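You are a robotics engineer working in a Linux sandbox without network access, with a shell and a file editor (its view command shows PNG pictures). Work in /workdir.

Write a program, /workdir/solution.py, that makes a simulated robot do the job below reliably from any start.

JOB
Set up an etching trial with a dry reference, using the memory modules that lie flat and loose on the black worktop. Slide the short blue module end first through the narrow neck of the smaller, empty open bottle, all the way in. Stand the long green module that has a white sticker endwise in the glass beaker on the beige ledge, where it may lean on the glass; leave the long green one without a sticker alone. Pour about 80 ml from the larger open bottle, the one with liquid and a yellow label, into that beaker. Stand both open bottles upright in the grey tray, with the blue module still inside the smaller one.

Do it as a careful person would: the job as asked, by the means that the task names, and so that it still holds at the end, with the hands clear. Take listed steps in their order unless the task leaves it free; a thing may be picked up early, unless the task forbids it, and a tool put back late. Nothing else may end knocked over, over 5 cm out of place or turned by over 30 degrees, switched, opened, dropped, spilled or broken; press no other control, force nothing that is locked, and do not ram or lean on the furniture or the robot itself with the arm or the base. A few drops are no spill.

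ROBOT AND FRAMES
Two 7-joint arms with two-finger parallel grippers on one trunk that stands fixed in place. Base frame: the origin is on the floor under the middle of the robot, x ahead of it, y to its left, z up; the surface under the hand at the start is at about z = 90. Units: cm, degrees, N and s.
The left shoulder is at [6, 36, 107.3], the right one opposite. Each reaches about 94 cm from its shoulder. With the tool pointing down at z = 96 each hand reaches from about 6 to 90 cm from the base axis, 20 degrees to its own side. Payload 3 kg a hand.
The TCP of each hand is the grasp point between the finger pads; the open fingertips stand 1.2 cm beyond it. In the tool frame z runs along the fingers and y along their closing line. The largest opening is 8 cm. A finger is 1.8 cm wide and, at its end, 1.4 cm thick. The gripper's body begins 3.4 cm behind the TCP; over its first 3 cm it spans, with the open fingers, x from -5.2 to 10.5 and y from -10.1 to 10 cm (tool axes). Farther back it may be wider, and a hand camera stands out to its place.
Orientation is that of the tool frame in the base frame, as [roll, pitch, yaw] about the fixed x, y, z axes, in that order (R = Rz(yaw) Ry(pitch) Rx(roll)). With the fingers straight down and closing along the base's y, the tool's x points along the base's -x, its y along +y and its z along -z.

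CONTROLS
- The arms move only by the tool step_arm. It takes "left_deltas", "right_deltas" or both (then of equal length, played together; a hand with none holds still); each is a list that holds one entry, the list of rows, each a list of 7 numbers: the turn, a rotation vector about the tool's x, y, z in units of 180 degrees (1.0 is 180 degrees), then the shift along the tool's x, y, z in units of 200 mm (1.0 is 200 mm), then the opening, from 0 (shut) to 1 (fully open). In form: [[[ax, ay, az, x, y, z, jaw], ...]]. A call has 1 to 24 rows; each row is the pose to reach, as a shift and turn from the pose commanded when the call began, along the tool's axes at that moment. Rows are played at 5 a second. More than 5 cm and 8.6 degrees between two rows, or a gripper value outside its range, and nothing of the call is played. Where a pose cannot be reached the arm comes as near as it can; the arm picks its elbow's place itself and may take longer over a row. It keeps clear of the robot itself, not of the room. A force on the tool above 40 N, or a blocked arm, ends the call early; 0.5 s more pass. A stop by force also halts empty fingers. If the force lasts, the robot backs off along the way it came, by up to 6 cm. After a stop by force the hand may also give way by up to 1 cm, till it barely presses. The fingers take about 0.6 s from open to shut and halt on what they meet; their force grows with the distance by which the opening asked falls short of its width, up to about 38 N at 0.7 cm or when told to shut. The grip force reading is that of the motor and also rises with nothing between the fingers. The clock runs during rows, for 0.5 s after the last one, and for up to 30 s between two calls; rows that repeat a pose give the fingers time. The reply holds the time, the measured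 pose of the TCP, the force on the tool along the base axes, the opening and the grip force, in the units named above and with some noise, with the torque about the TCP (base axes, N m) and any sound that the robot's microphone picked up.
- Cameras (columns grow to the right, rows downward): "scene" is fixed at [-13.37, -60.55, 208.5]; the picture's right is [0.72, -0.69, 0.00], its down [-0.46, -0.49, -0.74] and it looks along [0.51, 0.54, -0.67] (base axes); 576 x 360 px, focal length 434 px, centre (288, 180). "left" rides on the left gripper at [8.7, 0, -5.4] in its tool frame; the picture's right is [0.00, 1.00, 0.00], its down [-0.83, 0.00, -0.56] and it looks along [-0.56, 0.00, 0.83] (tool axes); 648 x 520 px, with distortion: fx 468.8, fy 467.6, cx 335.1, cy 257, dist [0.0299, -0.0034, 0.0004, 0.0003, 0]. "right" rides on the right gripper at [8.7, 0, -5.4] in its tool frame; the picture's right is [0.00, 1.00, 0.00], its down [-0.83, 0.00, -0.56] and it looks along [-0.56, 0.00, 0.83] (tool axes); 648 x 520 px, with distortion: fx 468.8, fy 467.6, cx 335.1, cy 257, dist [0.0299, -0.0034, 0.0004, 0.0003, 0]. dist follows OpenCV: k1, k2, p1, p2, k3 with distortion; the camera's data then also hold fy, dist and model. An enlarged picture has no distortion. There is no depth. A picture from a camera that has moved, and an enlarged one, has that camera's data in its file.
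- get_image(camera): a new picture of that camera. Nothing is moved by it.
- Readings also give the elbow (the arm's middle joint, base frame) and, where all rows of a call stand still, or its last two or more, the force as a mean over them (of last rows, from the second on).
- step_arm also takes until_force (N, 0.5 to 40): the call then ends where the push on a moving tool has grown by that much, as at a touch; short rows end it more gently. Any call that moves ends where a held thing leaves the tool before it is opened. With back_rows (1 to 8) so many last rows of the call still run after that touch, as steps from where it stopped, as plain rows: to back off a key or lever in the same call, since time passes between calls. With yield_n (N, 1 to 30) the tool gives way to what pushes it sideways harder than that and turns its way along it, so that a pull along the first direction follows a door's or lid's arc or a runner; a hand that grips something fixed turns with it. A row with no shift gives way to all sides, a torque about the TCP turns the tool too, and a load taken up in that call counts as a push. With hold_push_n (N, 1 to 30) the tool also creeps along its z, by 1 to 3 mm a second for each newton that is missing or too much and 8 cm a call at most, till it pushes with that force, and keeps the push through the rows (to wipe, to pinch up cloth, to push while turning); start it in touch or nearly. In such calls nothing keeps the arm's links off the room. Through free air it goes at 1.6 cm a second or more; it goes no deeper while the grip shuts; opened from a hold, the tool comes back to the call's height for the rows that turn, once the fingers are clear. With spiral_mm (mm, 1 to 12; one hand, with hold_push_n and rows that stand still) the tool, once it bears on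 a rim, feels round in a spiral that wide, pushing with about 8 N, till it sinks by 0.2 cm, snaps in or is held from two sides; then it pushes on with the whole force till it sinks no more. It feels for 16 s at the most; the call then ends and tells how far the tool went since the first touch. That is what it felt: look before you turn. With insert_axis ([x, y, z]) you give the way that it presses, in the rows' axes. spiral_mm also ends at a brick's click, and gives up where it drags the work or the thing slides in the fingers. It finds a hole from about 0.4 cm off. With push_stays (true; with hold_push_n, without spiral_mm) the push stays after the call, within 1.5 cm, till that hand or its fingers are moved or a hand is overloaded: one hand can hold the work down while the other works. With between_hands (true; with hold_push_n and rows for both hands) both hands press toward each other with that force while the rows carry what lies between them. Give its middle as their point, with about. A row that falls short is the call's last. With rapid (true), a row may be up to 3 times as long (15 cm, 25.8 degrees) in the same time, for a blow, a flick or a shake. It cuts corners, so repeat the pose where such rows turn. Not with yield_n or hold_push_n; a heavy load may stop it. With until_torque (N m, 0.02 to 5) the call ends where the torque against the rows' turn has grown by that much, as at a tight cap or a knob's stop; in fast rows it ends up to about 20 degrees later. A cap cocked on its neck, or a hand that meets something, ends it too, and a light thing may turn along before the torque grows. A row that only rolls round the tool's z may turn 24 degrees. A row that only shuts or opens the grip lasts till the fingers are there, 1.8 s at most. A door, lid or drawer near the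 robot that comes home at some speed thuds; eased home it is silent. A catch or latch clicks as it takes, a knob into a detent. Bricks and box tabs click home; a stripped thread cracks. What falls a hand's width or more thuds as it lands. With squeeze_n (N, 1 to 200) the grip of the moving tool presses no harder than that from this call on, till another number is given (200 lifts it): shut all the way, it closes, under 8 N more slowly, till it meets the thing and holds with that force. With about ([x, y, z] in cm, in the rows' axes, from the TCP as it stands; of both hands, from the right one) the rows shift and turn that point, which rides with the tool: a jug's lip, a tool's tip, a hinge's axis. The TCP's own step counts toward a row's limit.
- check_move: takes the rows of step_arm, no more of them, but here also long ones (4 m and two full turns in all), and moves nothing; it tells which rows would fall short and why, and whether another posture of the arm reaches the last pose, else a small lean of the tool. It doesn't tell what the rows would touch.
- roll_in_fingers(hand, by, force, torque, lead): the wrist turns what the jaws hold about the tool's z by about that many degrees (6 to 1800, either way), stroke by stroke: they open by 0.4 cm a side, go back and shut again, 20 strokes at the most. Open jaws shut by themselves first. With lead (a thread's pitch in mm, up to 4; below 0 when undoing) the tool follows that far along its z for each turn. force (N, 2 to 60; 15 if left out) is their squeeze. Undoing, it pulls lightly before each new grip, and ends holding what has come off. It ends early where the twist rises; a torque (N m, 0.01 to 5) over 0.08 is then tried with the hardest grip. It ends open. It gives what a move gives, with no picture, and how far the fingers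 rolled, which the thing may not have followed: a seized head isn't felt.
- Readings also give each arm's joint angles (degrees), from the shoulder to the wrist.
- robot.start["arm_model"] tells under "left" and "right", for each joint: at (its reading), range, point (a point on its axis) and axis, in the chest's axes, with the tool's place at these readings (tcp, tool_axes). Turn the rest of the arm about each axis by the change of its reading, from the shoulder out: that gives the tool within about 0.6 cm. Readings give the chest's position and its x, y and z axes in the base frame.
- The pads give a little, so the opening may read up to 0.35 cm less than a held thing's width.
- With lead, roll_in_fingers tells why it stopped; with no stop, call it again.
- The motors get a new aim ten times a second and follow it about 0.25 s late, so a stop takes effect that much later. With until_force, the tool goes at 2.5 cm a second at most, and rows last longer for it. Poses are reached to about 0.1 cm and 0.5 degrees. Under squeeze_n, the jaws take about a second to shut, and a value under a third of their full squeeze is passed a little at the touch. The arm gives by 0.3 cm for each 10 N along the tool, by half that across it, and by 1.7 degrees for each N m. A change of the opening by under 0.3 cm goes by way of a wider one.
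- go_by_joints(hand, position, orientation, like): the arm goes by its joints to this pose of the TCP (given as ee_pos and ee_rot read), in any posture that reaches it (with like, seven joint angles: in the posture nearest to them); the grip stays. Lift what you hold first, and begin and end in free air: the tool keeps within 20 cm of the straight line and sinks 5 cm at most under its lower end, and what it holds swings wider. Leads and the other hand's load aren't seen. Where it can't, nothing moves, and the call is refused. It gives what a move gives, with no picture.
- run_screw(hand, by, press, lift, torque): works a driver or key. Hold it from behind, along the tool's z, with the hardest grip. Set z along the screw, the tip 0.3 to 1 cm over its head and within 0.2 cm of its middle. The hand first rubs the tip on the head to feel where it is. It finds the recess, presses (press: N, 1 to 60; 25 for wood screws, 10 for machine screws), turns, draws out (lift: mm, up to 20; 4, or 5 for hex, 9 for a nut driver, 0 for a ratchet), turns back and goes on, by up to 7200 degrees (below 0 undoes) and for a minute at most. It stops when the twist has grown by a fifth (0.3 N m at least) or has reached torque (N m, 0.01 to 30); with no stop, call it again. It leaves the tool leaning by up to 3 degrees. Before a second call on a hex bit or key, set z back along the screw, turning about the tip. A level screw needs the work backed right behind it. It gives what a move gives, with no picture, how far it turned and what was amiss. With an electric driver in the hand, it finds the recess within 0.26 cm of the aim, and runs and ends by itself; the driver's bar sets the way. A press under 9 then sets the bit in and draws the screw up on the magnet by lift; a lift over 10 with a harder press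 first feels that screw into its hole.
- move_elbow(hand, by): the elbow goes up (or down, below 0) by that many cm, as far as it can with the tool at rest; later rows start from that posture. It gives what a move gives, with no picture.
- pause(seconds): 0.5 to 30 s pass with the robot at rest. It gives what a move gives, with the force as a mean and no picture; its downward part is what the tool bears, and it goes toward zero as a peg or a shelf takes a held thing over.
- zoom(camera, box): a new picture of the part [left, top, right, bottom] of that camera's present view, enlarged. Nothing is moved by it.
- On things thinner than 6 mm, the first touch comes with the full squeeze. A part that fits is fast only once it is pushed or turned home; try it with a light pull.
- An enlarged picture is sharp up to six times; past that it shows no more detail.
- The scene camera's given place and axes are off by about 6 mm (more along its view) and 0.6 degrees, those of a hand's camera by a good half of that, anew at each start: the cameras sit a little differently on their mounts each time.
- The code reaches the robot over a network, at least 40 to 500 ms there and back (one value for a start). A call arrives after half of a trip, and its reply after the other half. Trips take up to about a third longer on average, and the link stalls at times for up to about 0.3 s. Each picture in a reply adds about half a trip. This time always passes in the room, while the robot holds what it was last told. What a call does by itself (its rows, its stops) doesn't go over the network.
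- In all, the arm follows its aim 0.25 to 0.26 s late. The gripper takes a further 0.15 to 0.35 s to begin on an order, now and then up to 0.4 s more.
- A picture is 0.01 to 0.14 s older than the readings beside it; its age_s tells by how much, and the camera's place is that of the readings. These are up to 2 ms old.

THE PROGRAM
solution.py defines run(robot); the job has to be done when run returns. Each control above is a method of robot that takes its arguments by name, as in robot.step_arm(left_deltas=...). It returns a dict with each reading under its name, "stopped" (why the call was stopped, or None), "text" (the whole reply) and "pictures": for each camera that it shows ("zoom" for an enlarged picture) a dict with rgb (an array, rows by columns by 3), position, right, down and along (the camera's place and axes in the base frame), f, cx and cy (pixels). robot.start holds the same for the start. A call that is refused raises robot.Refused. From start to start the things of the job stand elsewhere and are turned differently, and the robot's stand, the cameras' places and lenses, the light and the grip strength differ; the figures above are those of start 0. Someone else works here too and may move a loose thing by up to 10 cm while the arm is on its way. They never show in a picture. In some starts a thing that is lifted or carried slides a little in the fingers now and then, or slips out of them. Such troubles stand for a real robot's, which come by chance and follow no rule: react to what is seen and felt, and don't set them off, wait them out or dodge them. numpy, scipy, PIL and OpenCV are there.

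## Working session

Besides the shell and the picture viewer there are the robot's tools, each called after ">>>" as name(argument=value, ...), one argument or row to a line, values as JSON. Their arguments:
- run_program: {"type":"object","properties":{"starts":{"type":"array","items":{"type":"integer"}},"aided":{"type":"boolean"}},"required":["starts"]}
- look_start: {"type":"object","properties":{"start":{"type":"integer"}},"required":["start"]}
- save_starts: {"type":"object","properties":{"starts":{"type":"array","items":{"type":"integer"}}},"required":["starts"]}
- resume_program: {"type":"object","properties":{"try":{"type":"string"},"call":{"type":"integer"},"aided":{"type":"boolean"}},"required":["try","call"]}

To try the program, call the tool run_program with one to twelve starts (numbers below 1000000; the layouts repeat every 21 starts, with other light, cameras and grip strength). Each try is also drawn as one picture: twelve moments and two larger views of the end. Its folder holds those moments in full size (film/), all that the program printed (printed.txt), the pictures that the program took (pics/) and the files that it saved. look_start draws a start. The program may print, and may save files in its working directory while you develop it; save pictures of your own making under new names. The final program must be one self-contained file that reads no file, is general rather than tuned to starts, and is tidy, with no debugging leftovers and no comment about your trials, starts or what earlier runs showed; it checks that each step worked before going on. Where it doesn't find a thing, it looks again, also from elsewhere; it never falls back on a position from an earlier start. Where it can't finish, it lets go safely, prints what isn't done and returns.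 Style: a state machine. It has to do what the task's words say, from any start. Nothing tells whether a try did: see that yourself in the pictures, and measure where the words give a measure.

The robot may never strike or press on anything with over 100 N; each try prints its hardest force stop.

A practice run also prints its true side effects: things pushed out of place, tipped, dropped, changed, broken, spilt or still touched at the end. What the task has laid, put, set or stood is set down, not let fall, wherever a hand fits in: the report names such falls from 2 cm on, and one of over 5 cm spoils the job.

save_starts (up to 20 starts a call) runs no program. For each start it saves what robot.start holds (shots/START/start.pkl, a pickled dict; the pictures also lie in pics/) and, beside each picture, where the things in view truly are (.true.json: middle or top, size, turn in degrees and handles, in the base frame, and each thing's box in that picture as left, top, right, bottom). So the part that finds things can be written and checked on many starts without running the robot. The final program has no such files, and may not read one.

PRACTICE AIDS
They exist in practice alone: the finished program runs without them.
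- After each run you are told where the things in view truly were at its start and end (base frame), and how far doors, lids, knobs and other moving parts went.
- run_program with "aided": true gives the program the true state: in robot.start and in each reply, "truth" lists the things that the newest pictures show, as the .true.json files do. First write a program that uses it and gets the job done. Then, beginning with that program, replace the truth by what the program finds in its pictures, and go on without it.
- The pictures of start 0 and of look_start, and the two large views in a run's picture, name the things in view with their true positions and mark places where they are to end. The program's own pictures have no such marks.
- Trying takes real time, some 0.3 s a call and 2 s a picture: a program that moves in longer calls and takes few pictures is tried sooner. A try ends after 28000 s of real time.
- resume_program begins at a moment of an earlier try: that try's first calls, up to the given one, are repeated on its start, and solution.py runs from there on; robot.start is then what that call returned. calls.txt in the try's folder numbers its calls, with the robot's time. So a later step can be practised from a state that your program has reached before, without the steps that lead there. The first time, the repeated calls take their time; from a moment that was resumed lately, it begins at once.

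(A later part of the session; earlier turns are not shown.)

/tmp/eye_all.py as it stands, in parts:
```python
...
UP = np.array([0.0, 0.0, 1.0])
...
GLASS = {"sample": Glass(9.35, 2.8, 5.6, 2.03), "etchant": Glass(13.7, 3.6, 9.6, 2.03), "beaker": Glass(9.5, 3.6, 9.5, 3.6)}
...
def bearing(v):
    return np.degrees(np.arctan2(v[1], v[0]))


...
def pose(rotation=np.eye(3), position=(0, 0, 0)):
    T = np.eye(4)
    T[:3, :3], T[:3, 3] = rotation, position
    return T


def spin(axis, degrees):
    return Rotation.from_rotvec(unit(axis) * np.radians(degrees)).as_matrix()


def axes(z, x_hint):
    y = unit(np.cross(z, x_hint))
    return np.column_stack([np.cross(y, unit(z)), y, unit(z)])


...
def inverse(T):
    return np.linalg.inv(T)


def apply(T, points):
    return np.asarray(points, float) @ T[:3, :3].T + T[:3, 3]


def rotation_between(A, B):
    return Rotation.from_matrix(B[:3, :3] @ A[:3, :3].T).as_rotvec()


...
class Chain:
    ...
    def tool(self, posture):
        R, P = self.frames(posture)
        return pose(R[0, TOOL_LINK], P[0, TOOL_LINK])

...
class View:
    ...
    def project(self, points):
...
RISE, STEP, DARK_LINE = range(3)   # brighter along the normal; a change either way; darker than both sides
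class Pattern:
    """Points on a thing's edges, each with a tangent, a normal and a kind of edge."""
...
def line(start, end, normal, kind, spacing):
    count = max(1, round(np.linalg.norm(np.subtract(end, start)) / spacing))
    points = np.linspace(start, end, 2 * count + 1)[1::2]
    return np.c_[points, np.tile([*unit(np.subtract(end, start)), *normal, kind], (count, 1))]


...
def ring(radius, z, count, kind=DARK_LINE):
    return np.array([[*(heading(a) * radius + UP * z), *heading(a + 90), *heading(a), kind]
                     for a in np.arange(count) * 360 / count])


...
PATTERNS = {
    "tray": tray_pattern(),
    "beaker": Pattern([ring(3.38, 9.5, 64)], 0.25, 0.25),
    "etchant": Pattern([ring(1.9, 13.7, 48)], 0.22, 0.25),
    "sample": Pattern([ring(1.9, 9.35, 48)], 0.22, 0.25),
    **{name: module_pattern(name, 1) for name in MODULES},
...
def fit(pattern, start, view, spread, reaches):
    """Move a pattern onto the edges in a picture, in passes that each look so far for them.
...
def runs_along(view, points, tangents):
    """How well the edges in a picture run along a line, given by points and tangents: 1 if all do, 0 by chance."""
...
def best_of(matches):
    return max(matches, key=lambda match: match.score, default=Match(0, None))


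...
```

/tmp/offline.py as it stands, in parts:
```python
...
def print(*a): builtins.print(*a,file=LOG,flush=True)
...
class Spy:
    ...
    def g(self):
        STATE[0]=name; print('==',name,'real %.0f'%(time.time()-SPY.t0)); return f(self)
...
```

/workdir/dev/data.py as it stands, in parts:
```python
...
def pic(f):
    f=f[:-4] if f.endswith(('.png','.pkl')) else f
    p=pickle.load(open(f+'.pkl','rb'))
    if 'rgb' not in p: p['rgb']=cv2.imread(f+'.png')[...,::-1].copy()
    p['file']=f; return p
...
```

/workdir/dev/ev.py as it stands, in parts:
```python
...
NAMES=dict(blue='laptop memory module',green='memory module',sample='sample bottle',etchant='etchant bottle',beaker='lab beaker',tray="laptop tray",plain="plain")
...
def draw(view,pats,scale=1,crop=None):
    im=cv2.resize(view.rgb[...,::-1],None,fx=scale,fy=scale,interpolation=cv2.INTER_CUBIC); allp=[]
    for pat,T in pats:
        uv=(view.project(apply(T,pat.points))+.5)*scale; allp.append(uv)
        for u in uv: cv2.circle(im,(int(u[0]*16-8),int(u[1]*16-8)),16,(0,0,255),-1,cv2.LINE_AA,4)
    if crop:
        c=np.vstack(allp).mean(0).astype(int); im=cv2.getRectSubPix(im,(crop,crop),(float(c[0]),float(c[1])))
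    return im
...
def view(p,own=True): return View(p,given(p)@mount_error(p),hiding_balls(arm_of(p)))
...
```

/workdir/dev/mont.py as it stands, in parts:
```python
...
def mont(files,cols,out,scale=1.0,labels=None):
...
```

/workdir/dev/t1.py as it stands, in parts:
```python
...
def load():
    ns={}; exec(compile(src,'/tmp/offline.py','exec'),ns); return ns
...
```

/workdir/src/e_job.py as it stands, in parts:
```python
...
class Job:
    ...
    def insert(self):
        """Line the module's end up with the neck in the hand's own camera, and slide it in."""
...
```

>>> run_program(
  starts=[231,239,251,125],
  aided=true,
)

```text
start 231: the program ran to its end; ended at 238 s after 115 calls; force stops 0; side effects: none; picture: runs/024_start231/film.png
truly, at the start (base frame, cm): laptop memory module middle [68.6, -5.7, 90.5], turned 72.0 degrees; sample bottle top [60.2, -25.4, 90.4], turned -2.0 degrees; column stand middle [98.9, 21.9, 118.0], turned -90.0 degrees; memory module middle [70.1, -4.0, 90.2], turned -99.0 degrees; beaker top [58.4, 2.9, 90.4], turned -142.0 degrees; etchant bottle middle [48.7, 22.3, 96.8], turned 178.0 degrees; lab beaker middle [58.5, 3.0, 94.7], turned -142.0 degrees; laptop tray middle [39.4, -18.2, 91.6], turned 82.0 degrees; sample bottle middle [60.2, -25.4, 94.7], turned -2.0 degrees; luer socket middle [82.1, 5.3, 114.5], turned -91.0 degrees; luer collar middle [82.1, 5.5, 113.6], turned -91.0 degrees; thick silicone tubing middle [82.7, 7.4, 108.7]; bluish PTFE tubing middle [82.9, 16.7, 105.7]; white vent plug middle [80.8, 19.8, 103.4], turned -90.0 degrees; bluish PTFE tubing middle [81.9, 26.5, 105.7]; thin PTFE tubing middle [89.6, 16.3, 116.0]
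truly, at the end (base frame, cm): laptop memory module middle [68.6, -5.7, 90.5], turned 72.0 degrees; sample bottle top [39.1, -22.8, 90.8], turned 13.0 degrees; column stand middle [98.9, 21.9, 118.0], turned -90.0 degrees; memory module middle [70.1, -4.0, 90.2], turned -99.0 degrees; beaker top [58.4, 2.9, 90.4], turned -142.0 degrees; etchant bottle middle [39.8, -14.5, 97.2], turned 131.0 degrees; lab beaker middle [58.5, 3.0, 94.7], turned -142.0 degrees; laptop tray middle [39.4, -18.2, 91.6], turned 82.0 degrees; sample bottle middle [39.1, -22.8, 95.1], turned 13.0 degrees; pump plug middle [55.7, -47.7, 107.0], turned -90.0 degrees
truly, parts that move: pump speed dial turns from 0 (shut) to 270 (open) degrees: 129.6 at the start, 129.6 to 129.6 on the way, 129.6 at the end; white tube clamp turns from 0 (shut) to 60 (open) degrees: -0 at the start, -0 to -0 on the way, -0 at the end

start 239: the program ran to its end; ended at 183 s after 98 calls; force stops 0; side effects: none; picture: runs/024_start239/film.png
truly, at the start (base frame, cm): laptop memory module middle [63.6, -0.7, 90.5], turned 72.0 degrees; sample bottle top [44.9, -19.2, 90.4], turned 54.0 degrees; column stand middle [93.9, 26.9, 118.0], turned -90.0 degrees; memory module middle [65.1, 1.0, 90.2], turned -99.0 degrees; beaker top [51.7, 2.7, 90.4], turned -80.0 degrees; etchant bottle middle [37.7, 37.9, 96.8], turned -134.0 degrees; lab beaker middle [51.7, 2.9, 94.7], turned -80.0 degrees; laptop tray middle [36.0, 9.3, 91.6], turned -85.0 degrees; sample bottle middle [44.9, -19.2, 94.7], turned 54.0 degrees; bluish PTFE tubing middle [76.9, 31.5, 105.7]; white vent plug middle [75.8, 24.8, 103.4], turned -90.0 degrees; luer collar middle [79.6, 29.6, 108.0], turned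 -150.0 degrees; bluish PTFE tubing middle [77.9, 21.7, 105.7]; luer socket middle [80.1, 28.7, 108.1], turned -150.0 degrees; white vent plug middle [75.0, 30.0, 101.4], turned -90.0 degrees; luer socket middle [79.5, 19.4, 107.0], turned -145.0 degrees
truly, at the end (base frame, cm): laptop memory module middle [63.6, -0.7, 90.5], turned 72.0 degrees; sample bottle top [44.9, -19.2, 90.4], turned 54.0 degrees; column stand middle [93.9, 26.9, 118.0], turned -90.0 degrees; memory module middle [65.1, 1.0, 90.2], turned -99.0 degrees; beaker top [51.7, 2.7, 90.4], turned -80.0 degrees; etchant bottle middle [37.7, 37.9, 96.8], turned -134.0 degrees; lab beaker middle [51.7, 2.9, 94.7], turned -80.0 degrees; laptop tray middle [36.0, 9.3, 91.6], turned -85.0 degrees; sample bottle middle [44.9, -19.2, 94.7], turned 54.0 degrees; pump plug middle [50.7, -42.7, 107.0], turned -90.0 degrees
truly, parts that move: pump speed dial turns from 0 (shut) to 270 (open) degrees: 129.6 at the start, 129.6 to 129.6 on the way, 129.6 at the end

start 251: the program ran to its end; ended at 296 s after 127 calls; force stops 0; side effects: none; picture: runs/024_start251/film.png
truly, at the start (base frame, cm): laptop memory module middle [58.6, -10.7, 90.5], turned 72.0 degrees; column stand middle [88.9, 16.9, 118.0], turned -90.0 degrees; memory module middle [60.1, -9.0, 90.2], turned -99.0 degrees; etchant bottle middle [27.1, 28.7, 96.8], turned 129.0 degrees; lab beaker middle [46.0, 8.8, 94.7], turned 147.0 degrees; laptop tray middle [29.5, -1.7, 91.6], turned -98.0 degrees; sample bottle middle [42.4, -30.0, 94.7], turned 13.0 degrees; thin PTFE tubing middle [79.6, 11.3, 116.0]; luer collar middle [74.6, 19.6, 108.0], turned -150.0 degrees; luer socket middle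 [75.1, 18.7, 108.1], turned -150.0 degrees; bluish PTFE tubing middle [71.9, 21.5, 105.7]; thin PTFE tubing middle [83.8, 17.0, 117.0]; luer socket middle [72.1, 0.2, 114.5], turned -91.0 degrees; luer collar middle [72.1, 0.5, 113.6], turned -91.0 degrees; bluish PTFE tubing middle [72.9, 11.7, 105.7]; white vent plug middle [70.8, 14.8, 103.4], turned -90.0 degrees
truly, at the end (base frame, cm): laptop memory module middle [58.6, -10.7, 90.5], turned 72.0 degrees; sample bottle top [29.0, -6.3, 90.8], turned 13.0 degrees; column stand middle [88.9, 16.9, 118.0], turned -90.0 degrees; memory module middle [60.1, -9.0, 90.2], turned -99.0 degrees; beaker top [45.8, 8.9, 90.4], turned 146.0 degrees; etchant bottle middle [30.2, 2.1, 97.2], turned 174.0 degrees; lab beaker middle [46.0, 8.8, 94.7], turned 146.0 degrees; laptop tray middle [29.5, -1.7, 91.6], turned -98.0 degrees; sample bottle middle [29.0, -6.3, 95.1], turned 13.0 degrees; pump plug middle [45.7, -52.7, 107.0], turned -90.0 degrees
truly, parts that move: pump speed dial turns from 0 (shut) to 270 (open) degrees: 129.6 at the start, 129.6 to 129.6 on the way, 129.6 at the end

start 125: the program ran to its end; ended at 272 s after 130 calls; force stops 0; side effects: none; picture: runs/024_start125/film.png
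truly, at the start (base frame, cm): laptop memory module middle [58.6, -10.7, 90.5], turned 72.0 degrees; sample bottle top [42.4, -30.0, 90.4], turned 13.0 degrees; column stand middle [88.9, 16.9, 118.0], turned -90.0 degrees; memory module middle [60.1, -9.0, 90.2], turned -99.0 degrees; beaker top [45.8, 8.9, 90.4], turned 147.0 degrees; etchant bottle middle [27.1, 28.7, 96.8], turned 129.0 degrees; lab beaker middle [45.9, 8.8, 94.7], turned 147.0 degrees; laptop tray middle [29.5, -1.7, 91.6], turned -98.0 degrees; sample bottle middle [42.4, -30.0, 94.7], turned 13.0 degrees; luer collar middle [74.6, 19.6, 108.0], turned -150.0 degrees; luer socket middle [75.1, 18.7, 108.1], turned -150.0 degrees; bluish PTFE tubing middle [71.9, 21.5, 105.7]; thin PTFE tubing middle [79.6, 11.3, 116.0]; thin PTFE tubing middle [83.8, 17.1, 117.0]; bluish PTFE tubing middle [72.9, 11.7, 105.7]; white vent plug middle [70.8, 14.8, 103.4], turned -90.0 degrees
truly, at the end (base frame, cm): laptop memory module middle [58.6, -10.7, 90.5], turned 72.0 degrees; column stand middle [88.9, 16.9, 118.0], turned -90.0 degrees; memory module middle [60.1, -9.0, 90.2], turned -99.0 degrees; beaker top [45.8, 8.9, 90.4], turned 147.0 degrees; etchant bottle middle [29.7, 1.5, 97.2], turned 162.0 degrees; lab beaker middle [46.0, 8.8, 94.7], turned 147.0 degrees; laptop tray middle [29.5, -1.7, 91.6], turned -98.0 degrees; sample bottle middle [28.6, -6.3, 95.1], turned 28.0 degrees; pump plug middle [45.7, -52.7, 107.0], turned -90.0 degrees; pump speed dial middle [79.1, -15.5, 108.0], turned to 129.6 degrees (shut 0.0, open 270.0)
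truly, parts that move: pump speed dial turns from 0 (shut) to 270 (open) degrees: 129.6 at the start, 129.6 to 129.6 on the way, 129.6 at the end; pump power switch turns from -14 (shut) to 14 (open) degrees: 14 at the start, 14 to 14 on the way, 14 at the end; max key slides from 0 (shut) to 2 (open) mm: -0 at the start, -0 to -0 on the way, -0 at the end; white tube clamp turns from 0 (shut) to 60 (open) degrees: -0 at the start, -0 to -0 on the way, -0 at the end
```

```bash
cd /workdir; tail -30 runs/024_start239/log.txt | cut -c1-200; grep -v -E '^  [0-9]+ ' runs/024_start231/log.txt | cut -c1-200 | head -70
```

```text
== pick_bottle real 325
  83 go_b l  t 150.8  [47.63, 49.04, 128.54] F [-0.1, -0.6, -0.6] open 8.01 q [3, -6, -21, 91, 2, 115, -24] dev 0 
  84 go_b l  t 153.1  [33.01, 68.12, 127.3] F [-0.9, 0.3, 0.3] open 8.01 q [-20, -26, -22, 113, -10, 91, -86] dev 1 
  85 go_b r  t 154.8  [44.42, -32.86, 145.75] F [0.1, 0.0, -0.3] open 7.99 q [30, -44, -12, 113, -18, 72, -126] dev 0 
  86 go_b r  t 156.8  [41.44, -51.18, 147.13] F [0.5, 0.0, -0.5] open 7.99 q [23, -49, -24, 110, -19, 74, -129] dev 0 
  87 go_b r  t 158.8  [33.05, -68.12, 127.29] F [-0.2, -0.4, -0.4] open 7.99 q [-13, -28, -28, 113, -12, 92, -83] dev 0 
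PICK_BOTTLE: there is no way to take the etchant
== recover real 343
== survey real 343
  88 go_b l  t 161.2  [43.85, 57.65, 126.7] F [-0.6, -0.1, -0.3] open 8.01 q [-4, -7, -24, 95, -2, 112, -45] dev 1 
  89 go_b l  t 164.1  [48.7, 28.12, 132.7] F [-0.2, -0.2, -0.4] open 8.01 q [28, 8, -23, 68, 8, 138, 8] dev 5 
  90 go_b r  t 166.6  [41.22, -58.41, 147.58] F [-0.3, 0.8, -0.7] open 7.99 q [7, -39, -23, 103, -17, 76, -110] dev 0 
  91 go_b r  t 168.7  [41.78, -34.54, 152.86] F [0.5, 0.1, -0.1] open 7.99 q [23, -43, -7, 104, -17, 76, -130] dev 1 
  92 go_b r  t 170.2  [40.4, -15.85, 138.7] F [0.5, 0.1, 0.2] open 7.99 q [43, -39, -2, 119, -24, 75, -137] dev 0 
  93 get_image left
  94 get_image right
  still tray 0.88 0.02
  still beaker 0.73 0.01
  still etchant 0.86 0.13
  still sample 0.79 0.10
== pick_bottle real 368
  95 go_b l  t 176.3  [46.23, 49.6, 127.42] F [1.6, 0.3, 0.1] open 8.01 q [5, -5, -22, 92, -2, 119, -31] dev 0 
  96 go_b l  t 178.5  [32.98, 68.08, 127.25] F [-0.6, -0.1, 0.8] open 8.01 q [-20, -26, -22, 114, -10, 91, -86] dev 1 
  97 go_b r  t 181.5  [33.71, -41.43, 140.66] F [0.3, 0.0, 0.2] open 7.99 q [4, -37, -1, 103, -17, 115, -98] dev 0 
  98 go_b r  t 183.2  [33.0, -68.17, 127.29] F [-0.2, -0.8, 0.3] open 7.99 q [-11, -28, -28, 113, -13, 92, -82] dev 1 
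PICK_BOTTLE: there is no way to take the etchant
== recover real 388
== give_up real 388
Not done: 80 ml into the beaker; the large bottle into the tray; the small bottle into the tray
END real 388
== orient real 0
== survey real 10
  find tray 0.86 0.96 [ 39.67 -18.33]
  find beaker 0.74 0.89 [58.41  2.88]
  find etchant 0.72 0.95 [48.62 22.17]
  find sample 0.74 0.94 [ 60.26 -25.35]
== pick_bottle real 66
  near etchant 0.86 [0.1  0.11 0.02]
  near etchant 0.97 [ 0.06  0.04 -0.01]
  near beaker 0.77 [0.12 0.24 0.04]
  near beaker 0.78 [0.02 0.05 0.04]
  near beaker 0.79 [0.02 0.03 0.04]
clock: 102.5
left_ee_pos: [65.99, 21.84, 117.28]
left_ee_rot: [144.0, 9.1, 23.7]
left_contact_force: [-0.7, -0.3, 0.0]
left_mean force: [-0.15, -0.05, -0.09]
left_moment: [-0.03, 0.01, 0.01]
left_opening: 8.0
left_grasp_force: 0.1
left_joint angles: [2.5, 3.2, 1.8, 105.7, 39.4, 65.6, -164.1]
left_elbow: [16.27, 35.36, 138.34]
right_ee_pos: [48.93, 3.41, 102.15]
right_ee_rot: [179.9, -20.8, -0.1]
right_contact_force: [-0.8, -0.6, -3.1]
right_mean force: [0.0, 0.08, -3.37]
right_moment: [0.02, -0.05, 0.02]
right_opening: 7.17
right_grasp_force: 30.5
right_joint angles: [50.3, 3.3, -5.5, 126.6, -23.8, 37.6, -117.7]
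right_elbow: [12.88, -28.64, 138.43]
chest position: [0.02, 0.02, 107.29]
chest axes: [[1.0, 0.0, -0.0001], [0.0, 1.0, 0.0], [0.0001, 0.0, 1.0]]
  near beaker 0.80 [0.01 0.03 0.03]
clock: 109.1
left_ee_pos: [65.99, 21.84, 117.28]
left_ee_rot: [144.0, 9.1, 23.7]
left_contact_force: [-0.1, 0.1, 0.6]
left_mean force: [0.05, 0.05, 0.07]
left_moment: [-0.03, 0.04, 0.03]
left_opening: 8.0
left_grasp_force: 0.1
left_joint angles: [2.5, 3.2, 1.8, 105.7, 39.4, 65.6, -164.1]
left_elbow: [16.27, 35.36, 138.34]
right_ee_pos: [50.2, 3.32, 102.99]
right_ee_rot: [179.9, 0.0, -0.3]
right_contact_force: [0.7, 0.3, -2.5]
right_mean force: [-0.15, -0.05, -3.48]
right_moment: [0.01, -0.05, -0.01]
right_opening: 7.17
right_grasp_force: 30.3
right_joint angles: [45.7, 9.7, -4.3, 112.3, 0.8, 58.1, -138.5]
right_elbow: [15.71, -26.89, 137.02]
chest position: [0.02, 0.02, 107.29]
chest axes: [[1.0, 0.0, -0.0001], [0.0, 1.0, 0.0], [0.0001, 0.0, 1.0]]
  near beaker 0.83 [0.02 0.01 0.02]
clock: 115.3
left_ee_pos: [65.97, 21.86, 117.28]
left_ee_rot: [144.0, 9.1, 23.7]
left_contact_force: [0.7, 0.1, 0.0]
left_mean force: [0.12, 0.01, 0.0]
left_moment: [0.01, 0.02, 0.0]
left_opening: 8.0
left_grasp_force: 0.0
left_joint angles: [2.5, 3.2, 1.8, 105.7, 39.4, 65.6, -164.1]
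left_elbow: [16.27, 35.36, 138.34]
right_ee_pos: [51.01, 3.27, 104.54]
right_ee_rot: [180.0, 16.2, -0.7]
right_contact_force: [-0.2, -0.2, -2.5]
right_mean force: [-0.22, 0.13, -3.05]
```

```bash
cd /workdir; python - <<'E'
import sys; sys.path.insert(0,'dev')
from ev import *
ims=[];labs=[]
for f in sorted(glob.glob('runs/024_start231/v/*.pkl')):
    p=pic(f); g=p['grips'][p['side']]
    if g:
        B=p['T'][p['side']]@g[1]; t=p['truth'][NAMES[g[0]]]
        print(f[-22:],g[0],apply(B,(0,0,GLASS[g[0]].height/2)),'%.1f'%np.degrees(np.arccos(B[2,2])),t['centre'],t['tilt'],p['opening'])
        ims.append(draw(view(p),[(PATTERNS[g[0]],B)])); labs.append(f.split('/')[-1][:3])
mont([ims[i] for i in (0,1,4,5,6,8,len(ims)-3,len(ims)-1,len(ims)-5)],3,'viz/g.png',0.9,[labs[i] for i in (0,1,4,5,6,8,len(ims)-3,len(ims)-1,len(ims)-5)])
E
```

```text
/029_pick_bottle_r.pkl etchant [48.72 22.34 98.78] 0.1 [48.7, 22.3, 98.8] 0 7.17
rt231/v/033_pour_r.pkl etchant [48.7  22.36 98.76] 0.1 [48.7, 22.4, 98.8] 0 7.17
rt231/v/036_pour_r.pkl etchant [48.86 12.91 99.47] 0.2 [48.8, 12.9, 99.5] 0 7.17
rt231/v/039_pour_r.pkl etchant [48.77  3.15 99.53] 0.4 [48.7, 3.2, 99.6] 0 7.17
rt231/v/043_pour_r.pkl etchant [ 49.26   3.39 101.57] 49.5 [49.3, 3.4, 101.7] 50 7.17
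rt231/v/047_pour_r.pkl etchant [ 50.3    3.3  102.33] 70.3 [50.3, 3.3, 102.4] 70 7.17
rt231/v/051_pour_r.pkl etchant [ 50.92   3.26 103.88] 86.5 [51.0, 3.3, 104.0] 86 7.17
rt231/v/055_pour_r.pkl etchant [ 51.06   3.35 104.52] 90.9 [51.1, 3.4, 104.6] 91 7.17
rt231/v/061_stow_r.pkl etchant [48.81  3.31 99.6 ] 0.4 [48.7, 3.4, 99.7] 0 7.17
rt231/v/064_stow_r.pkl etchant [ 44.16  -5.57 100.69] 0.3 [44.1, -5.5, 100.7] 0 7.17
rt231/v/067_stow_r.pkl etchant [ 39.85 -14.58 102.07] 0.0 [39.9, -14.6, 102.1] 1 7.12
/093_pick_bottle_r.pkl sample [ 60.05 -25.5   96.63] 0.0 [60.2, -25.5, 96.7] 0 4.03
rt231/v/098_stow_r.pkl sample [ 60.1  -25.53  96.61] 0.1 [60.2, -25.5, 96.7] 0 4.03
rt231/v/101_stow_r.pkl sample [ 49.57 -24.07  98.59] 0.2 [49.7, -24.1, 98.6] 0 4.03
rt231/v/104_stow_r.pkl sample [ 38.85 -22.96  99.94] 0.1 [39.0, -22.9, 100.0] 0 4.03
```

View /workdir/viz/g.png

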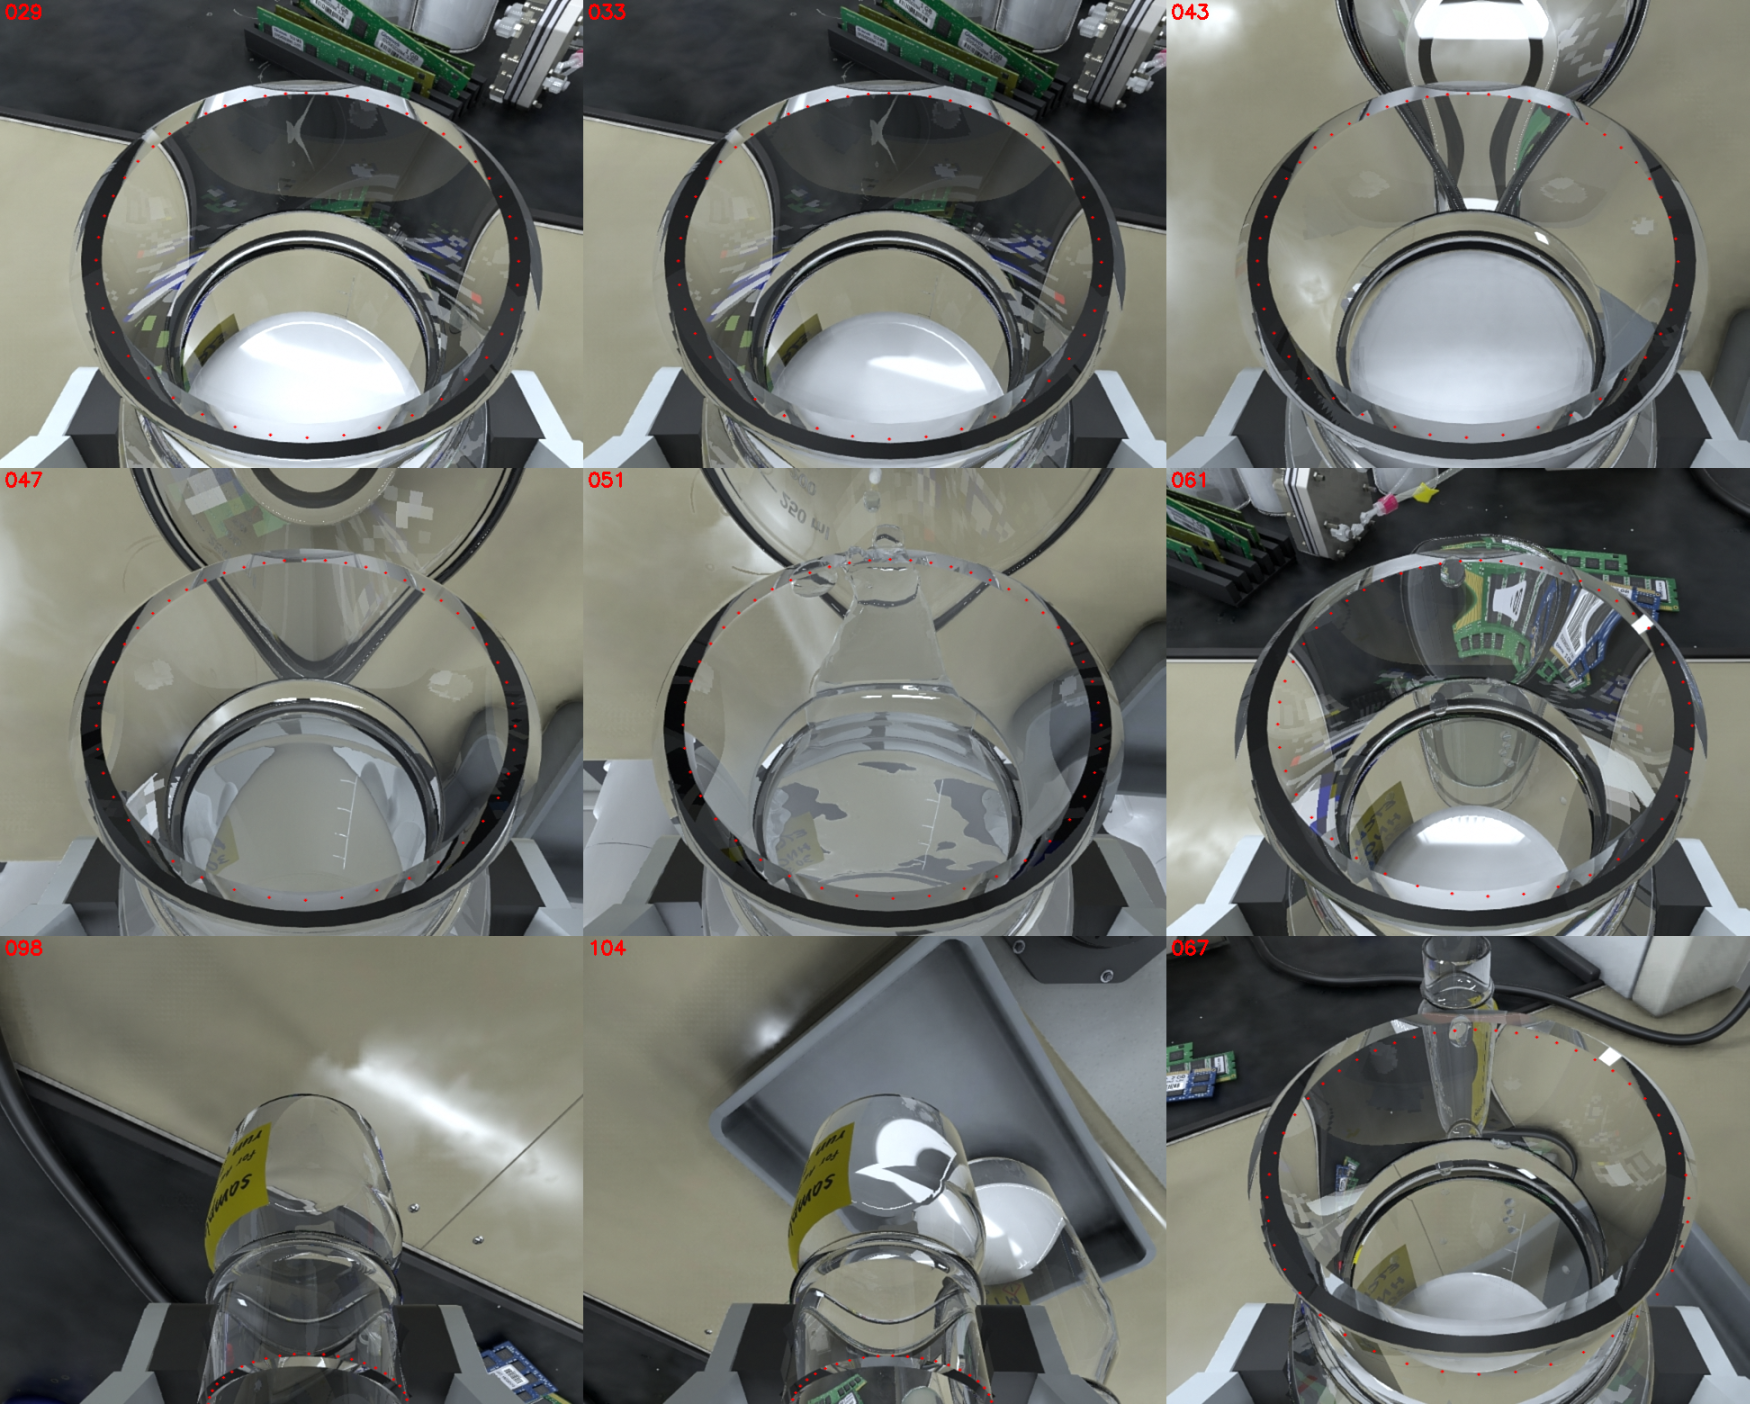

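```bash
cd /workdir; cat > dev/held.py <<'E'
import sys; sys.path.insert(0,'/workdir/dev')
from ev import *
def helds(pat='runs/024_*'):
    out=[]
    for f in sorted(glob.glob(f'/workdir/{pat}/v/*.pkl')):
        p=pickle.load(open(f,'rb')); g=p['grips'][p['side']]
        if g and g[0]=='etchant' and p['opening']>5: out.append(pic(f))
    return out
def believed(p): return p['T'][p['side']]@p['grips'][p['side']][1]
E
python - <<'E'
import sys; sys.path.insert(0,'dev')
from held import *
ims=[];labs=[]
H=helds()
for p in H:
    B=believed(p); t=p['truth']['etchant bottle']
    print(p['file'][14:], apply(B,(0,0,6.85))-t['centre'],'%.1f'%np.degrees(np.arccos(B[2,2])),t['tilt'],p['opening'])
def unwrap(p,z,r0,r1):
    v=view(p); B=believed(p); a0=bearing(apply(inverse(B),v.position))
    A,R=np.meshgrid(np.radians(a0+np.linspace(-180,180,580)),np.linspace(r0,r1,200))
    uv=v.project(apply(B,np.stack([R*np.cos(A),R*np.sin(A),R*0+z],-1))).astype(np.float32)
    im=cv2.remap(v.rgb[...,::-1].copy(),uv,None,cv2.INTER_CUBIC)
    for r in np.arange(r0,r1,.1):
        y=int(round((r-r0)/(r1-r0)*199))
        for x in (0,145,290,435): cv2.line(im,(x,y),(x+6,y),(0,0,255),1)
        cv2.putText(im,'%.1f'%r,(8,y+3),0,.35,(255,0,0),1)
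    return im
S=H[::2][:21]
mont([unwrap(p,13.7,1.5,2.4) for p in S],3,'viz/g.png',1)
E
```

```text
024_start125/v/027_pick_bottle_l [ 0.03  0.02 -0.06] 0.2 0 7.05
024_start125/v/035_pour_l [ 0.01  0.01 -0.04] 0.1 0 7.05
024_start125/v/038_pour_l [0.   0.05 0.  ] 0.1 3 7.0
024_start125/v/041_pour_l [ 0.1   0.19 -0.01] 0.0 4 7.0
024_start125/v/045_pour_l [0.11 0.02 0.2 ] 49.8 54 7.0
024_start125/v/049_pour_l [ 0.07 -0.04  0.19] 70.1 74 7.0
024_start125/v/053_pour_l [ 0.11 -0.1   0.27] 86.6 87 7.01
024_start125/v/057_pour_l [ 0.18 -0.1   0.29] 90.9 92 7.01
024_start125/v/068_stow_l [ 0.33  0.37 -0.01] 0.1 2 7.0
024_start125/v/071_stow_l [0.27 0.39 0.01] 0.1 1 7.0
024_start125/v/074_stow_l [0.26 0.4  0.05] 0.2 2 7.0
024_start231/v/029_pick_bottle_r [ 0.02  0.04 -0.02] 0.1 0 7.17
024_start231/v/033_pour_r [ 0.   -0.04 -0.04] 0.1 0 7.17
024_start231/v/036_pour_r [ 0.06  0.01 -0.03] 0.2 0 7.17
024_start231/v/039_pour_r [ 0.07 -0.05 -0.07] 0.4 0 7.17
024_start231/v/043_pour_r [-0.04 -0.01 -0.13] 49.5 50 7.17
024_start231/v/047_pour_r [ 0.    0.   -0.07] 70.3 70 7.17
024_start231/v/051_pour_r [-0.08 -0.04 -0.12] 86.5 86 7.17
024_start231/v/055_pour_r [-0.04 -0.05 -0.08] 90.9 91 7.17
024_start231/v/061_stow_r [ 0.11 -0.09 -0.1 ] 0.4 0 7.17
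024_start231/v/064_stow_r [ 0.06 -0.07 -0.01] 0.3 0 7.17
024_start231/v/067_stow_r [-0.05  0.02 -0.03] 0.0 1 7.12
024_start251/v/028_pick_bottle_l [ 0.04  0.08 -0.09] 0.0 0 7.01
024_start251/v/035_pour_l [ 0.04  0.06 -0.11] 0.0 0 7.01
024_start251/v/038_pour_l [ 0.03  0.01 -0.11] 0.3 0 7.01
024_start251/v/041_pour_l [-0.01  0.   -0.1 ] 0.4 0 7.01
024_start251/v/045_pour_l [ 0.04  0.07 -0.04] 49.8 50 7.01
024_start251/v/049_pour_l [-0.01  0.1  -0.01] 69.9 70 7.01
024_start251/v/053_pour_l [0.02 0.07 0.03] 86.6 87 7.01
024_start251/v/057_pour_l [0.02 0.05 0.03] 91.1 91 7.01
024_start251/v/068_stow_l [-0.05  0.05 -0.1 ] 0.3 0 7.01
024_start251/v/071_stow_l [-0.04  0.07 -0.1 ] 0.2 0 7.01
024_start251/v/074_stow_l [-0.02  0.01 -0.05] 0.2 0 7.01
```

View /workdir/viz/g.png

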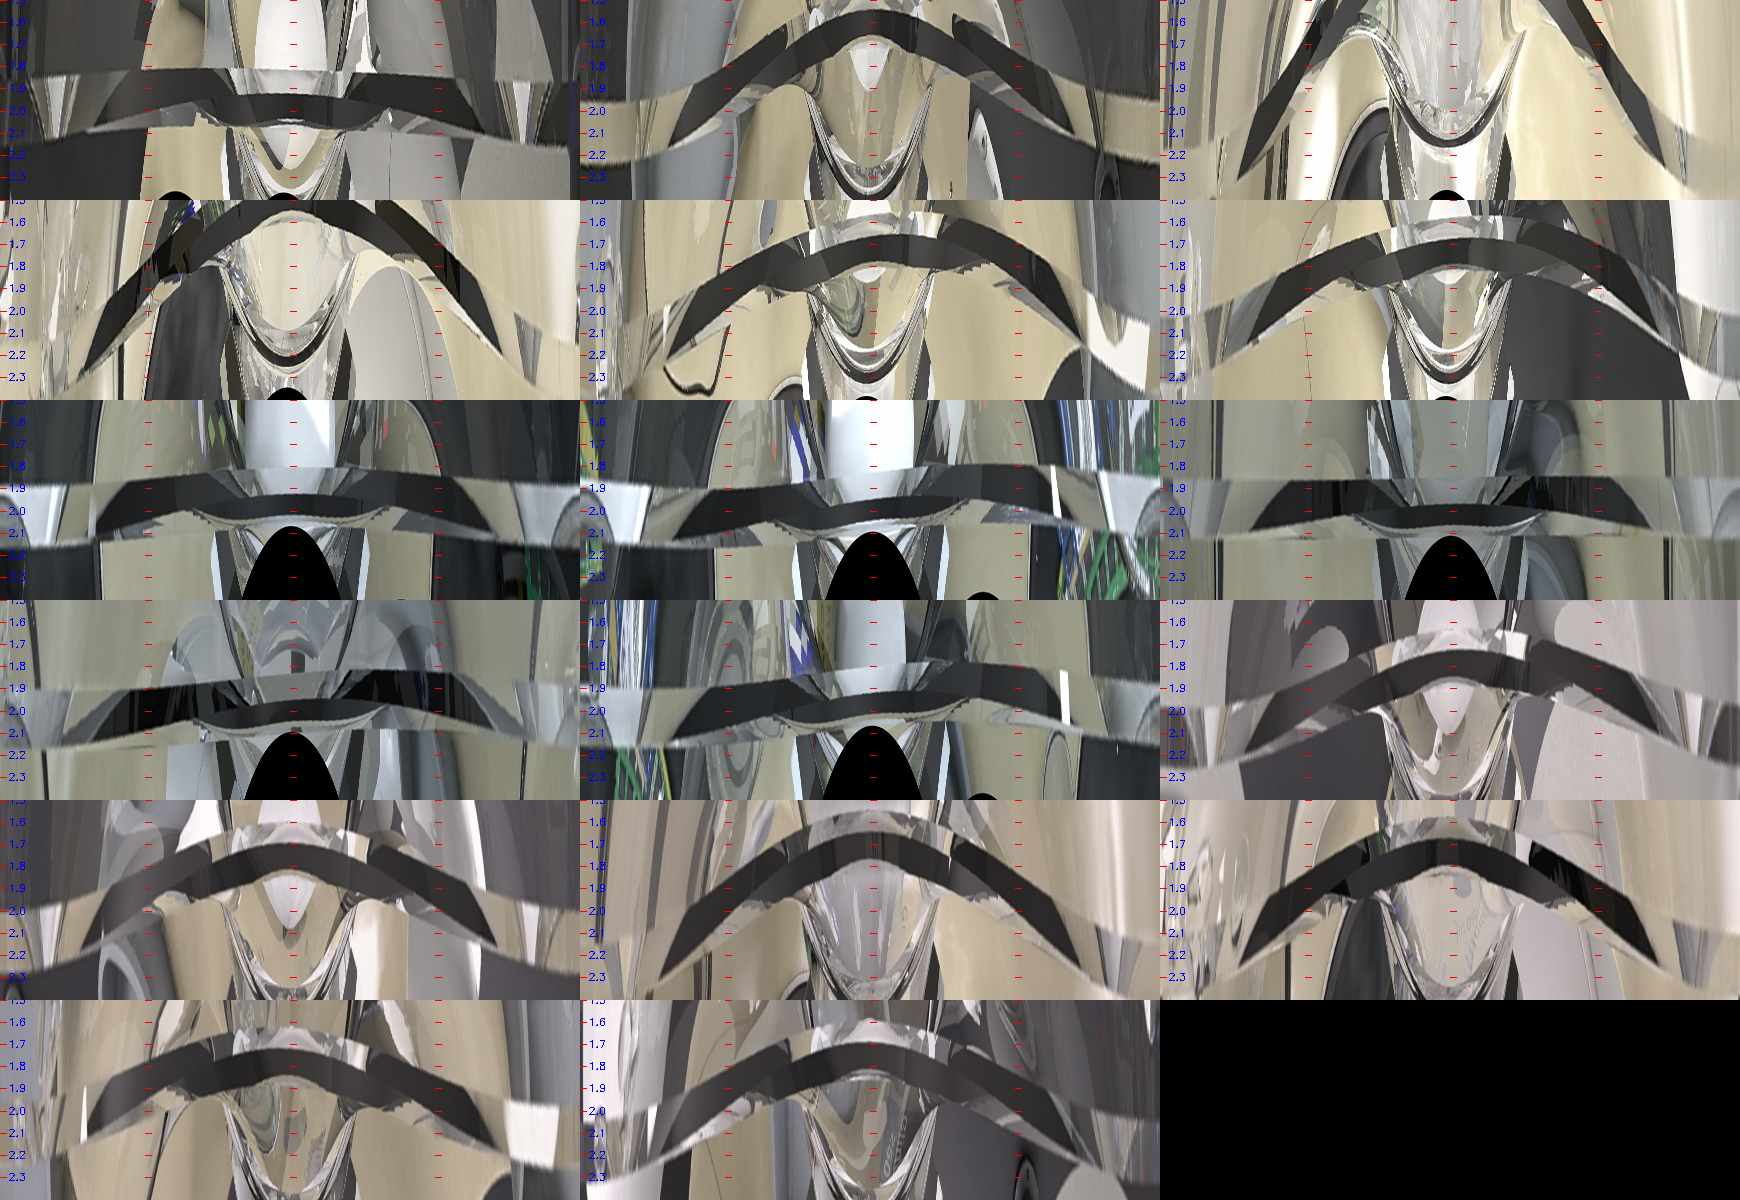

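```bash
cd /workdir; cat > /tmp/t.py <<'E'
import sys; sys.path.insert(0,'dev')
from held import *
BODY_GRASP=7.0
def mk(rs=(1.84,2.11),z=13.7,w=0.03,c=0.15): return Pattern([ring(radius, z - BODY_GRASP, 48, STEP) for radius in rs], w, c)
def follow_bottle(view, tool, expected, RIM, spread):
    hold = pose(axes(expected[:3, 2], tool[:3, 2]), apply(expected, UP * BODY_GRASP))
    starts = [hold @ pose(spin((0, 1, 0), swing)) @ pose(position=-UP * slide)
              for swing, slide in product(range(-24, 25), np.arange(-0.4, 2.6, 0.12))]
    sc=np.array([runs_along(view, apply(T, RIM.points), RIM.tangents @ T[:3, :3].T) for T in starts])
    o=np.argsort(-sc)
    score, T = best_of(fit(RIM, starts[k], view, spread, (0.12, 0.08, 0.05)) for k in o[:6])
    return score, runs_along(view, apply(T, RIM.points), RIM.tangents @ T[:3, :3].T), sc[o[0]], T @ inverse(hold) @ expected, hold
if __name__=='__main__':
  for p in helds():
    B=believed(p); t=p['truth']['etchant bottle']; v=view(p); tool=p['T'][p['side']]; line=p['file'][23:34]
    for spread in ((0.1,0.1,0.3,0.5,2,0),(0.3,0.1,0.3,0.5,3,0)):
        t0=time.time(); s,r,r0,T,hold=follow_bottle(v,tool,B,mk(),spread)
        D=inverse(hold)@T@inverse(B)@hold
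        line+=' | %.2f %.2f %.2f d%s rot%s tilt %.1f'%(s,r,r0,D[:3,3],np.degrees(rotation_between(np.eye(4),D))[:2].round(1),np.degrees(np.arccos(T[2,2])))
    print(line,'true',t['tilt'],(t['centre']-apply(B,(0,0,6.85)))@hold[:3,:3],'%.1fs'%(time.time()-t0))
E
OMP_NUM_THREADS=1 timeout 500 python -u /tmp/t.py
```

```text
125/v/027_p | 0.97 0.67 0.70 d[ 0.08  0.   -0.02] rot[ 0.1 -0.2] tilt 0.2 | 0.97 0.67 0.70 d[ 0.1   0.   -0.02] rot[ 0.1 -0.4] tilt 0.4 true 0 [ 0.03 -0.    0.06] 2.5s
125/v/035_p | 1.00 0.67 0.71 d[ 0.05  0.04 -0.04] rot[ 0.  -0.2] tilt 0.2 | 1.00 0.67 0.71 d[ 0.07  0.04 -0.04] rot[-0.  -0.3] tilt 0.3 true 0 [0.01 0.01 0.04] 1.8s
125/v/038_p | 0.97 0.82 0.82 d[ 0.21  0.04 -0.1 ] rot[-0.1  1.6] tilt 1.6 | 0.98 0.83 0.82 d[ 0.34  0.05 -0.14] rot[0.  0.4] tilt 0.4 true 3 [ 0.03  0.04 -0.  ] 2.6s
125/v/041_p | 0.94 0.68 0.67 d[ 0.35  0.01 -0.14] rot[-0.2  4. ] tilt 4.0 | 0.95 0.68 0.67 d[ 0.49  0.   -0.17] rot[-0.3  2.8] tilt 2.8 true 4 [0.2  0.06 0.01] 2.5s
125/v/045_p | 0.84 0.70 0.66 d[ 0.33  0.04 -0.14] rot[-0.1  4.2] tilt 53.6 | 0.88 0.70 0.66 d[ 0.44  0.06 -0.17] rot[-0.   3.4] tilt 52.8 true 54 [ 0.21  0.01 -0.09] 3.0s
125/v/049_p | 0.95 0.66 0.67 d[ 0.18  0.09 -0.12] rot[0.2 7.1] tilt 76.2 | 0.95 0.66 0.67 d[ 0.25  0.11 -0.14] rot[0.4 6.7] tilt 75.7 true 74 [ 0.18  0.02 -0.09] 3.1s
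125/v/053_p | 0.86 0.62 0.59 d[ 0.2   0.07 -0.11] rot[0.1 2.8] tilt 89.1 | 0.85 0.64 0.59 d[ 0.35  0.07 -0.12] rot[0.  1.7] tilt 88.1 true 87 [ 0.3   0.02 -0.08] 2.8s
125/v/057_p | 0.81 0.49 0.59 d[-0.69  0.06 -2.33] rot[ 0.1 16.9] tilt 105.4 | 0.81 0.55 0.59 d[ 0.07 -0.04  0.04] rot[-0.2  3.5] tilt 94.0 true 92 [ 0.36 -0.03 -0.04] 2.8s
125/v/068_s | 0.93 0.67 0.66 d[ 0.25  0.06 -0.12] rot[-0.2  0.8] tilt 0.7 | 0.95 0.68 0.66 d[ 0.53  0.04 -0.13] rot[-0.4 -1.5] tilt 1.6 true 2 [0.49 0.04 0.01] 3.0s
125/v/071_s | 0.95 0.65 0.67 d[ 0.32  0.1  -0.13] rot[0.3 1.2] tilt 1.4 | 0.98 0.68 0.67 d[ 0.49  0.06 -0.14] rot[-0.2 -1.2] tilt 1.1 true 1 [ 0.48  0.04 -0.01] 2.9s
125/v/074_s | 0.96 0.72 0.74 d[ 0.46  0.02 -0.14] rot[-0.3 -1. ] tilt 1.1 | 0.95 0.71 0.74 d[ 0.52  0.01 -0.15] rot[-0.4 -1.4] tilt 1.6 true 2 [ 0.48 -0.02 -0.05] 1.8s
231/v/029_p | 0.96 0.83 0.86 d[ 0.02  0.01 -0.01] rot[0.  0.4] tilt 0.5 | 0.96 0.83 0.86 d[ 0.05  0.02 -0.01] rot[0.1 0.1] tilt 0.3 true 0 [-0.03 -0.04  0.02] 3.0s
231/v/033_p | 0.96 0.83 0.85 d[ 0.02  0.   -0.  ] rot[-0.   0.3] tilt 0.4 | 0.98 0.84 0.85 d[ 0.11  0.   -0.02] rot[-0.  -0.3] tilt 0.2 true 0 [0.01 0.04 0.04] 2.5s
231/v/036_p | 0.98 0.80 0.80 d[ 0.12  0.04 -0.07] rot[ 0.2 -0.4] tilt 0.6 | 0.98 0.80 0.80 d[ 0.17  0.03 -0.08] rot[ 0.1 -0.9] tilt 1.1 true 0 [-0.06 -0.    0.03] 2.8s
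231/v/039_p | 0.95 0.72 0.73 d[-0.05  0.04 -0.01] rot[-0.1  0.8] tilt 1.2 | 0.97 0.72 0.73 d[ 0.04  0.06 -0.02] rot[ 0.2 -0.1] tilt 0.4 true 0 [-0.07  0.05  0.07] 2.6s
231/v/043_p | 0.94 0.76 0.76 d[ 0.09 -0.04 -0.02] rot[-0.3 -0.1] tilt 49.4 | 0.93 0.76 0.76 d[ 0.19 -0.06 -0.04] rot[-0.5 -0.9] tilt 48.6 true 50 [-0.07  0.01  0.12] 1.7s
231/v/047_p | 0.91 0.69 0.72 d[ 0.09  0.01 -0.03] rot[ 0.3 -0.6] tilt 69.7 | 0.92 0.69 0.72 d[ 0.16  0.   -0.05] rot[ 0.1 -1.1] tilt 69.2 true 70 [-0.06 -0.    0.02] 3.2s
231/v/051_p | 0.92 0.69 0.66 d[ 0.08  0.01 -0.05] rot[-0.  -0.2] tilt 86.3 | 0.93 0.68 0.66 d[ 0.23  0.01 -0.08] rot[-0.1 -1.4] tilt 85.1 true 86 [-0.11  0.04  0.08] 2.2s
231/v/055_p | 0.93 0.69 0.70 d[ 0.03  0.03 -0.  ] rot[ 0.  -0.1] tilt 90.8 | 0.94 0.72 0.70 d[ 0.28  0.04 -0.07] rot[ 0.1 -1.7] tilt 89.2 true 91 [-0.08  0.05  0.04] 1.8s
231/v/061_s | 0.93 0.70 0.68 d[0.21 0.13 0.03] rot[ 0.4 -2.8] tilt 2.6 | 0.95 0.71 0.68 d[0.38 0.1  0.  ] rot[ 0.1 -4.2] tilt 3.9 true 0 [-0.11  0.09  0.1 ] 1.5s
231/v/064_s | 0.96 0.70 0.69 d[ 0.08  0.01 -0.03] rot[-0.3 -0.1] tilt 0.5 | 0.96 0.70 0.69 d[ 0.2   0.04 -0.06] rot[ 0.1 -0.9] tilt 1.2 true 0 [-0.07  0.06  0.01] 1.5s
231/v/067_s | 0.93 0.75 0.72 d[ 0.14  0.06 -0.03] rot[0.1 1.5] tilt 1.5 | 0.95 0.75 0.72 d[ 0.25  0.04 -0.05] rot[-0.1  0.7] tilt 0.7 true 1 [0.06 0.01 0.03] 1.7s
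251/v/028_p | 0.96 0.70 0.76 d[-0.    0.05 -0.02] rot[0.2 3. ] tilt 3.0 | 0.95 0.69 0.76 d[ 0.03  0.08 -0.04] rot[0.5 2.7] tilt 2.8 true 0 [0.04 0.08 0.09] 1.6s
251/v/035_p | 0.96 0.67 0.75 d[ 0.06  0.09 -0.04] rot[0.8 2.5] tilt 2.6 | 0.95 0.66 0.75 d[ 0.13  0.07 -0.06] rot[0.7 2. ] tilt 2.1 true 0 [0.04 0.06 0.11] 1.7s
251/v/038_p | 0.91 0.84 0.84 d[ 0.33  0.   -0.07] rot[ 0.1 -1.2] tilt 0.9 | 0.94 0.84 0.84 d[ 0.48  0.   -0.1 ] rot[ 0.1 -2.3] tilt 2.0 true 0 [ 0.03 -0.01  0.11] 1.8s
251/v/041_p | 0.91 0.74 0.70 d[ 0.22 -0.03 -0.04] rot[0.  0.1] tilt 0.4 | 0.91 0.73 0.70 d[ 0.42 -0.04 -0.07] rot[-0.2 -2. ] tilt 2.1 true 0 [-0.    0.01  0.1 ] 1.9s
251/v/045_p | 0.82 0.71 0.73 d[0.17 0.03 0.05] rot[0.3 0.9] tilt 50.4 | 0.85 0.65 0.73 d[-0.61  0.01 -2.41] rot[0.3 3.1] tilt 52.4 true 50 [ 0.03 -0.01  0.08] 1.9s
251/v/049_p | 0.88 0.73 0.71 d[0.19 0.03 0.01] rot[0.2 0.4] tilt 70.2 | 0.91 0.74 0.71 d[ 0.44  0.02 -0.04] rot[ 0.1 -1.8] tilt 68.3 true 70 [0.   0.05 0.09] 2.3s
251/v/053_p | 0.88 0.72 0.68 d[ 0.12 -0.   -0.03] rot[0.1 0.7] tilt 87.2 | 0.86 0.70 0.68 d[ 0.32 -0.1  -0.04] rot[-0.7 -0.9] tilt 86.2 true 87 [0.02 0.02 0.07] 1.9s
251/v/057_p | 0.82 0.71 0.70 d[ 0.17 -0.02  0.08] rot[0.2 0.9] tilt 91.8 | 0.88 0.72 0.70 d[ 0.3  -0.    0.05] rot[ 0.2 -0.1] tilt 90.9 true 91 [0.03 0.01 0.06] 2.3s
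251/v/068_s | 0.93 0.71 0.68 d[ 0.23 -0.03 -0.05] rot[ 0.1 -0. ] tilt 0.3 | 0.91 0.69 0.68 d[ 0.45 -0.04 -0.09] rot[-0.1 -2.3] tilt 2.5 true 0 [0.   0.07 0.1 ] 1.5s
251/v/071_s | 0.92 0.77 0.75 d[ 0.22  0.02 -0.06] rot[ 0.2 -0. ] tilt 0.2 | 0.94 0.75 0.75 d[ 0.5   0.01 -0.12] rot[ 0.1 -2.7] tilt 2.9 true 0 [0.02 0.07 0.1 ] 1.5s
251/v/074_s | 0.92 0.72 0.75 d[ 0.16 -0.   -0.01] rot[0.2 0.8] tilt 1.0 | 0.93 0.72 0.75 d[ 0.34 -0.01 -0.01] rot[ 0.  -1.6] tilt 1.5 true 0 [-0.01  0.02  0.05] 1.6s
```

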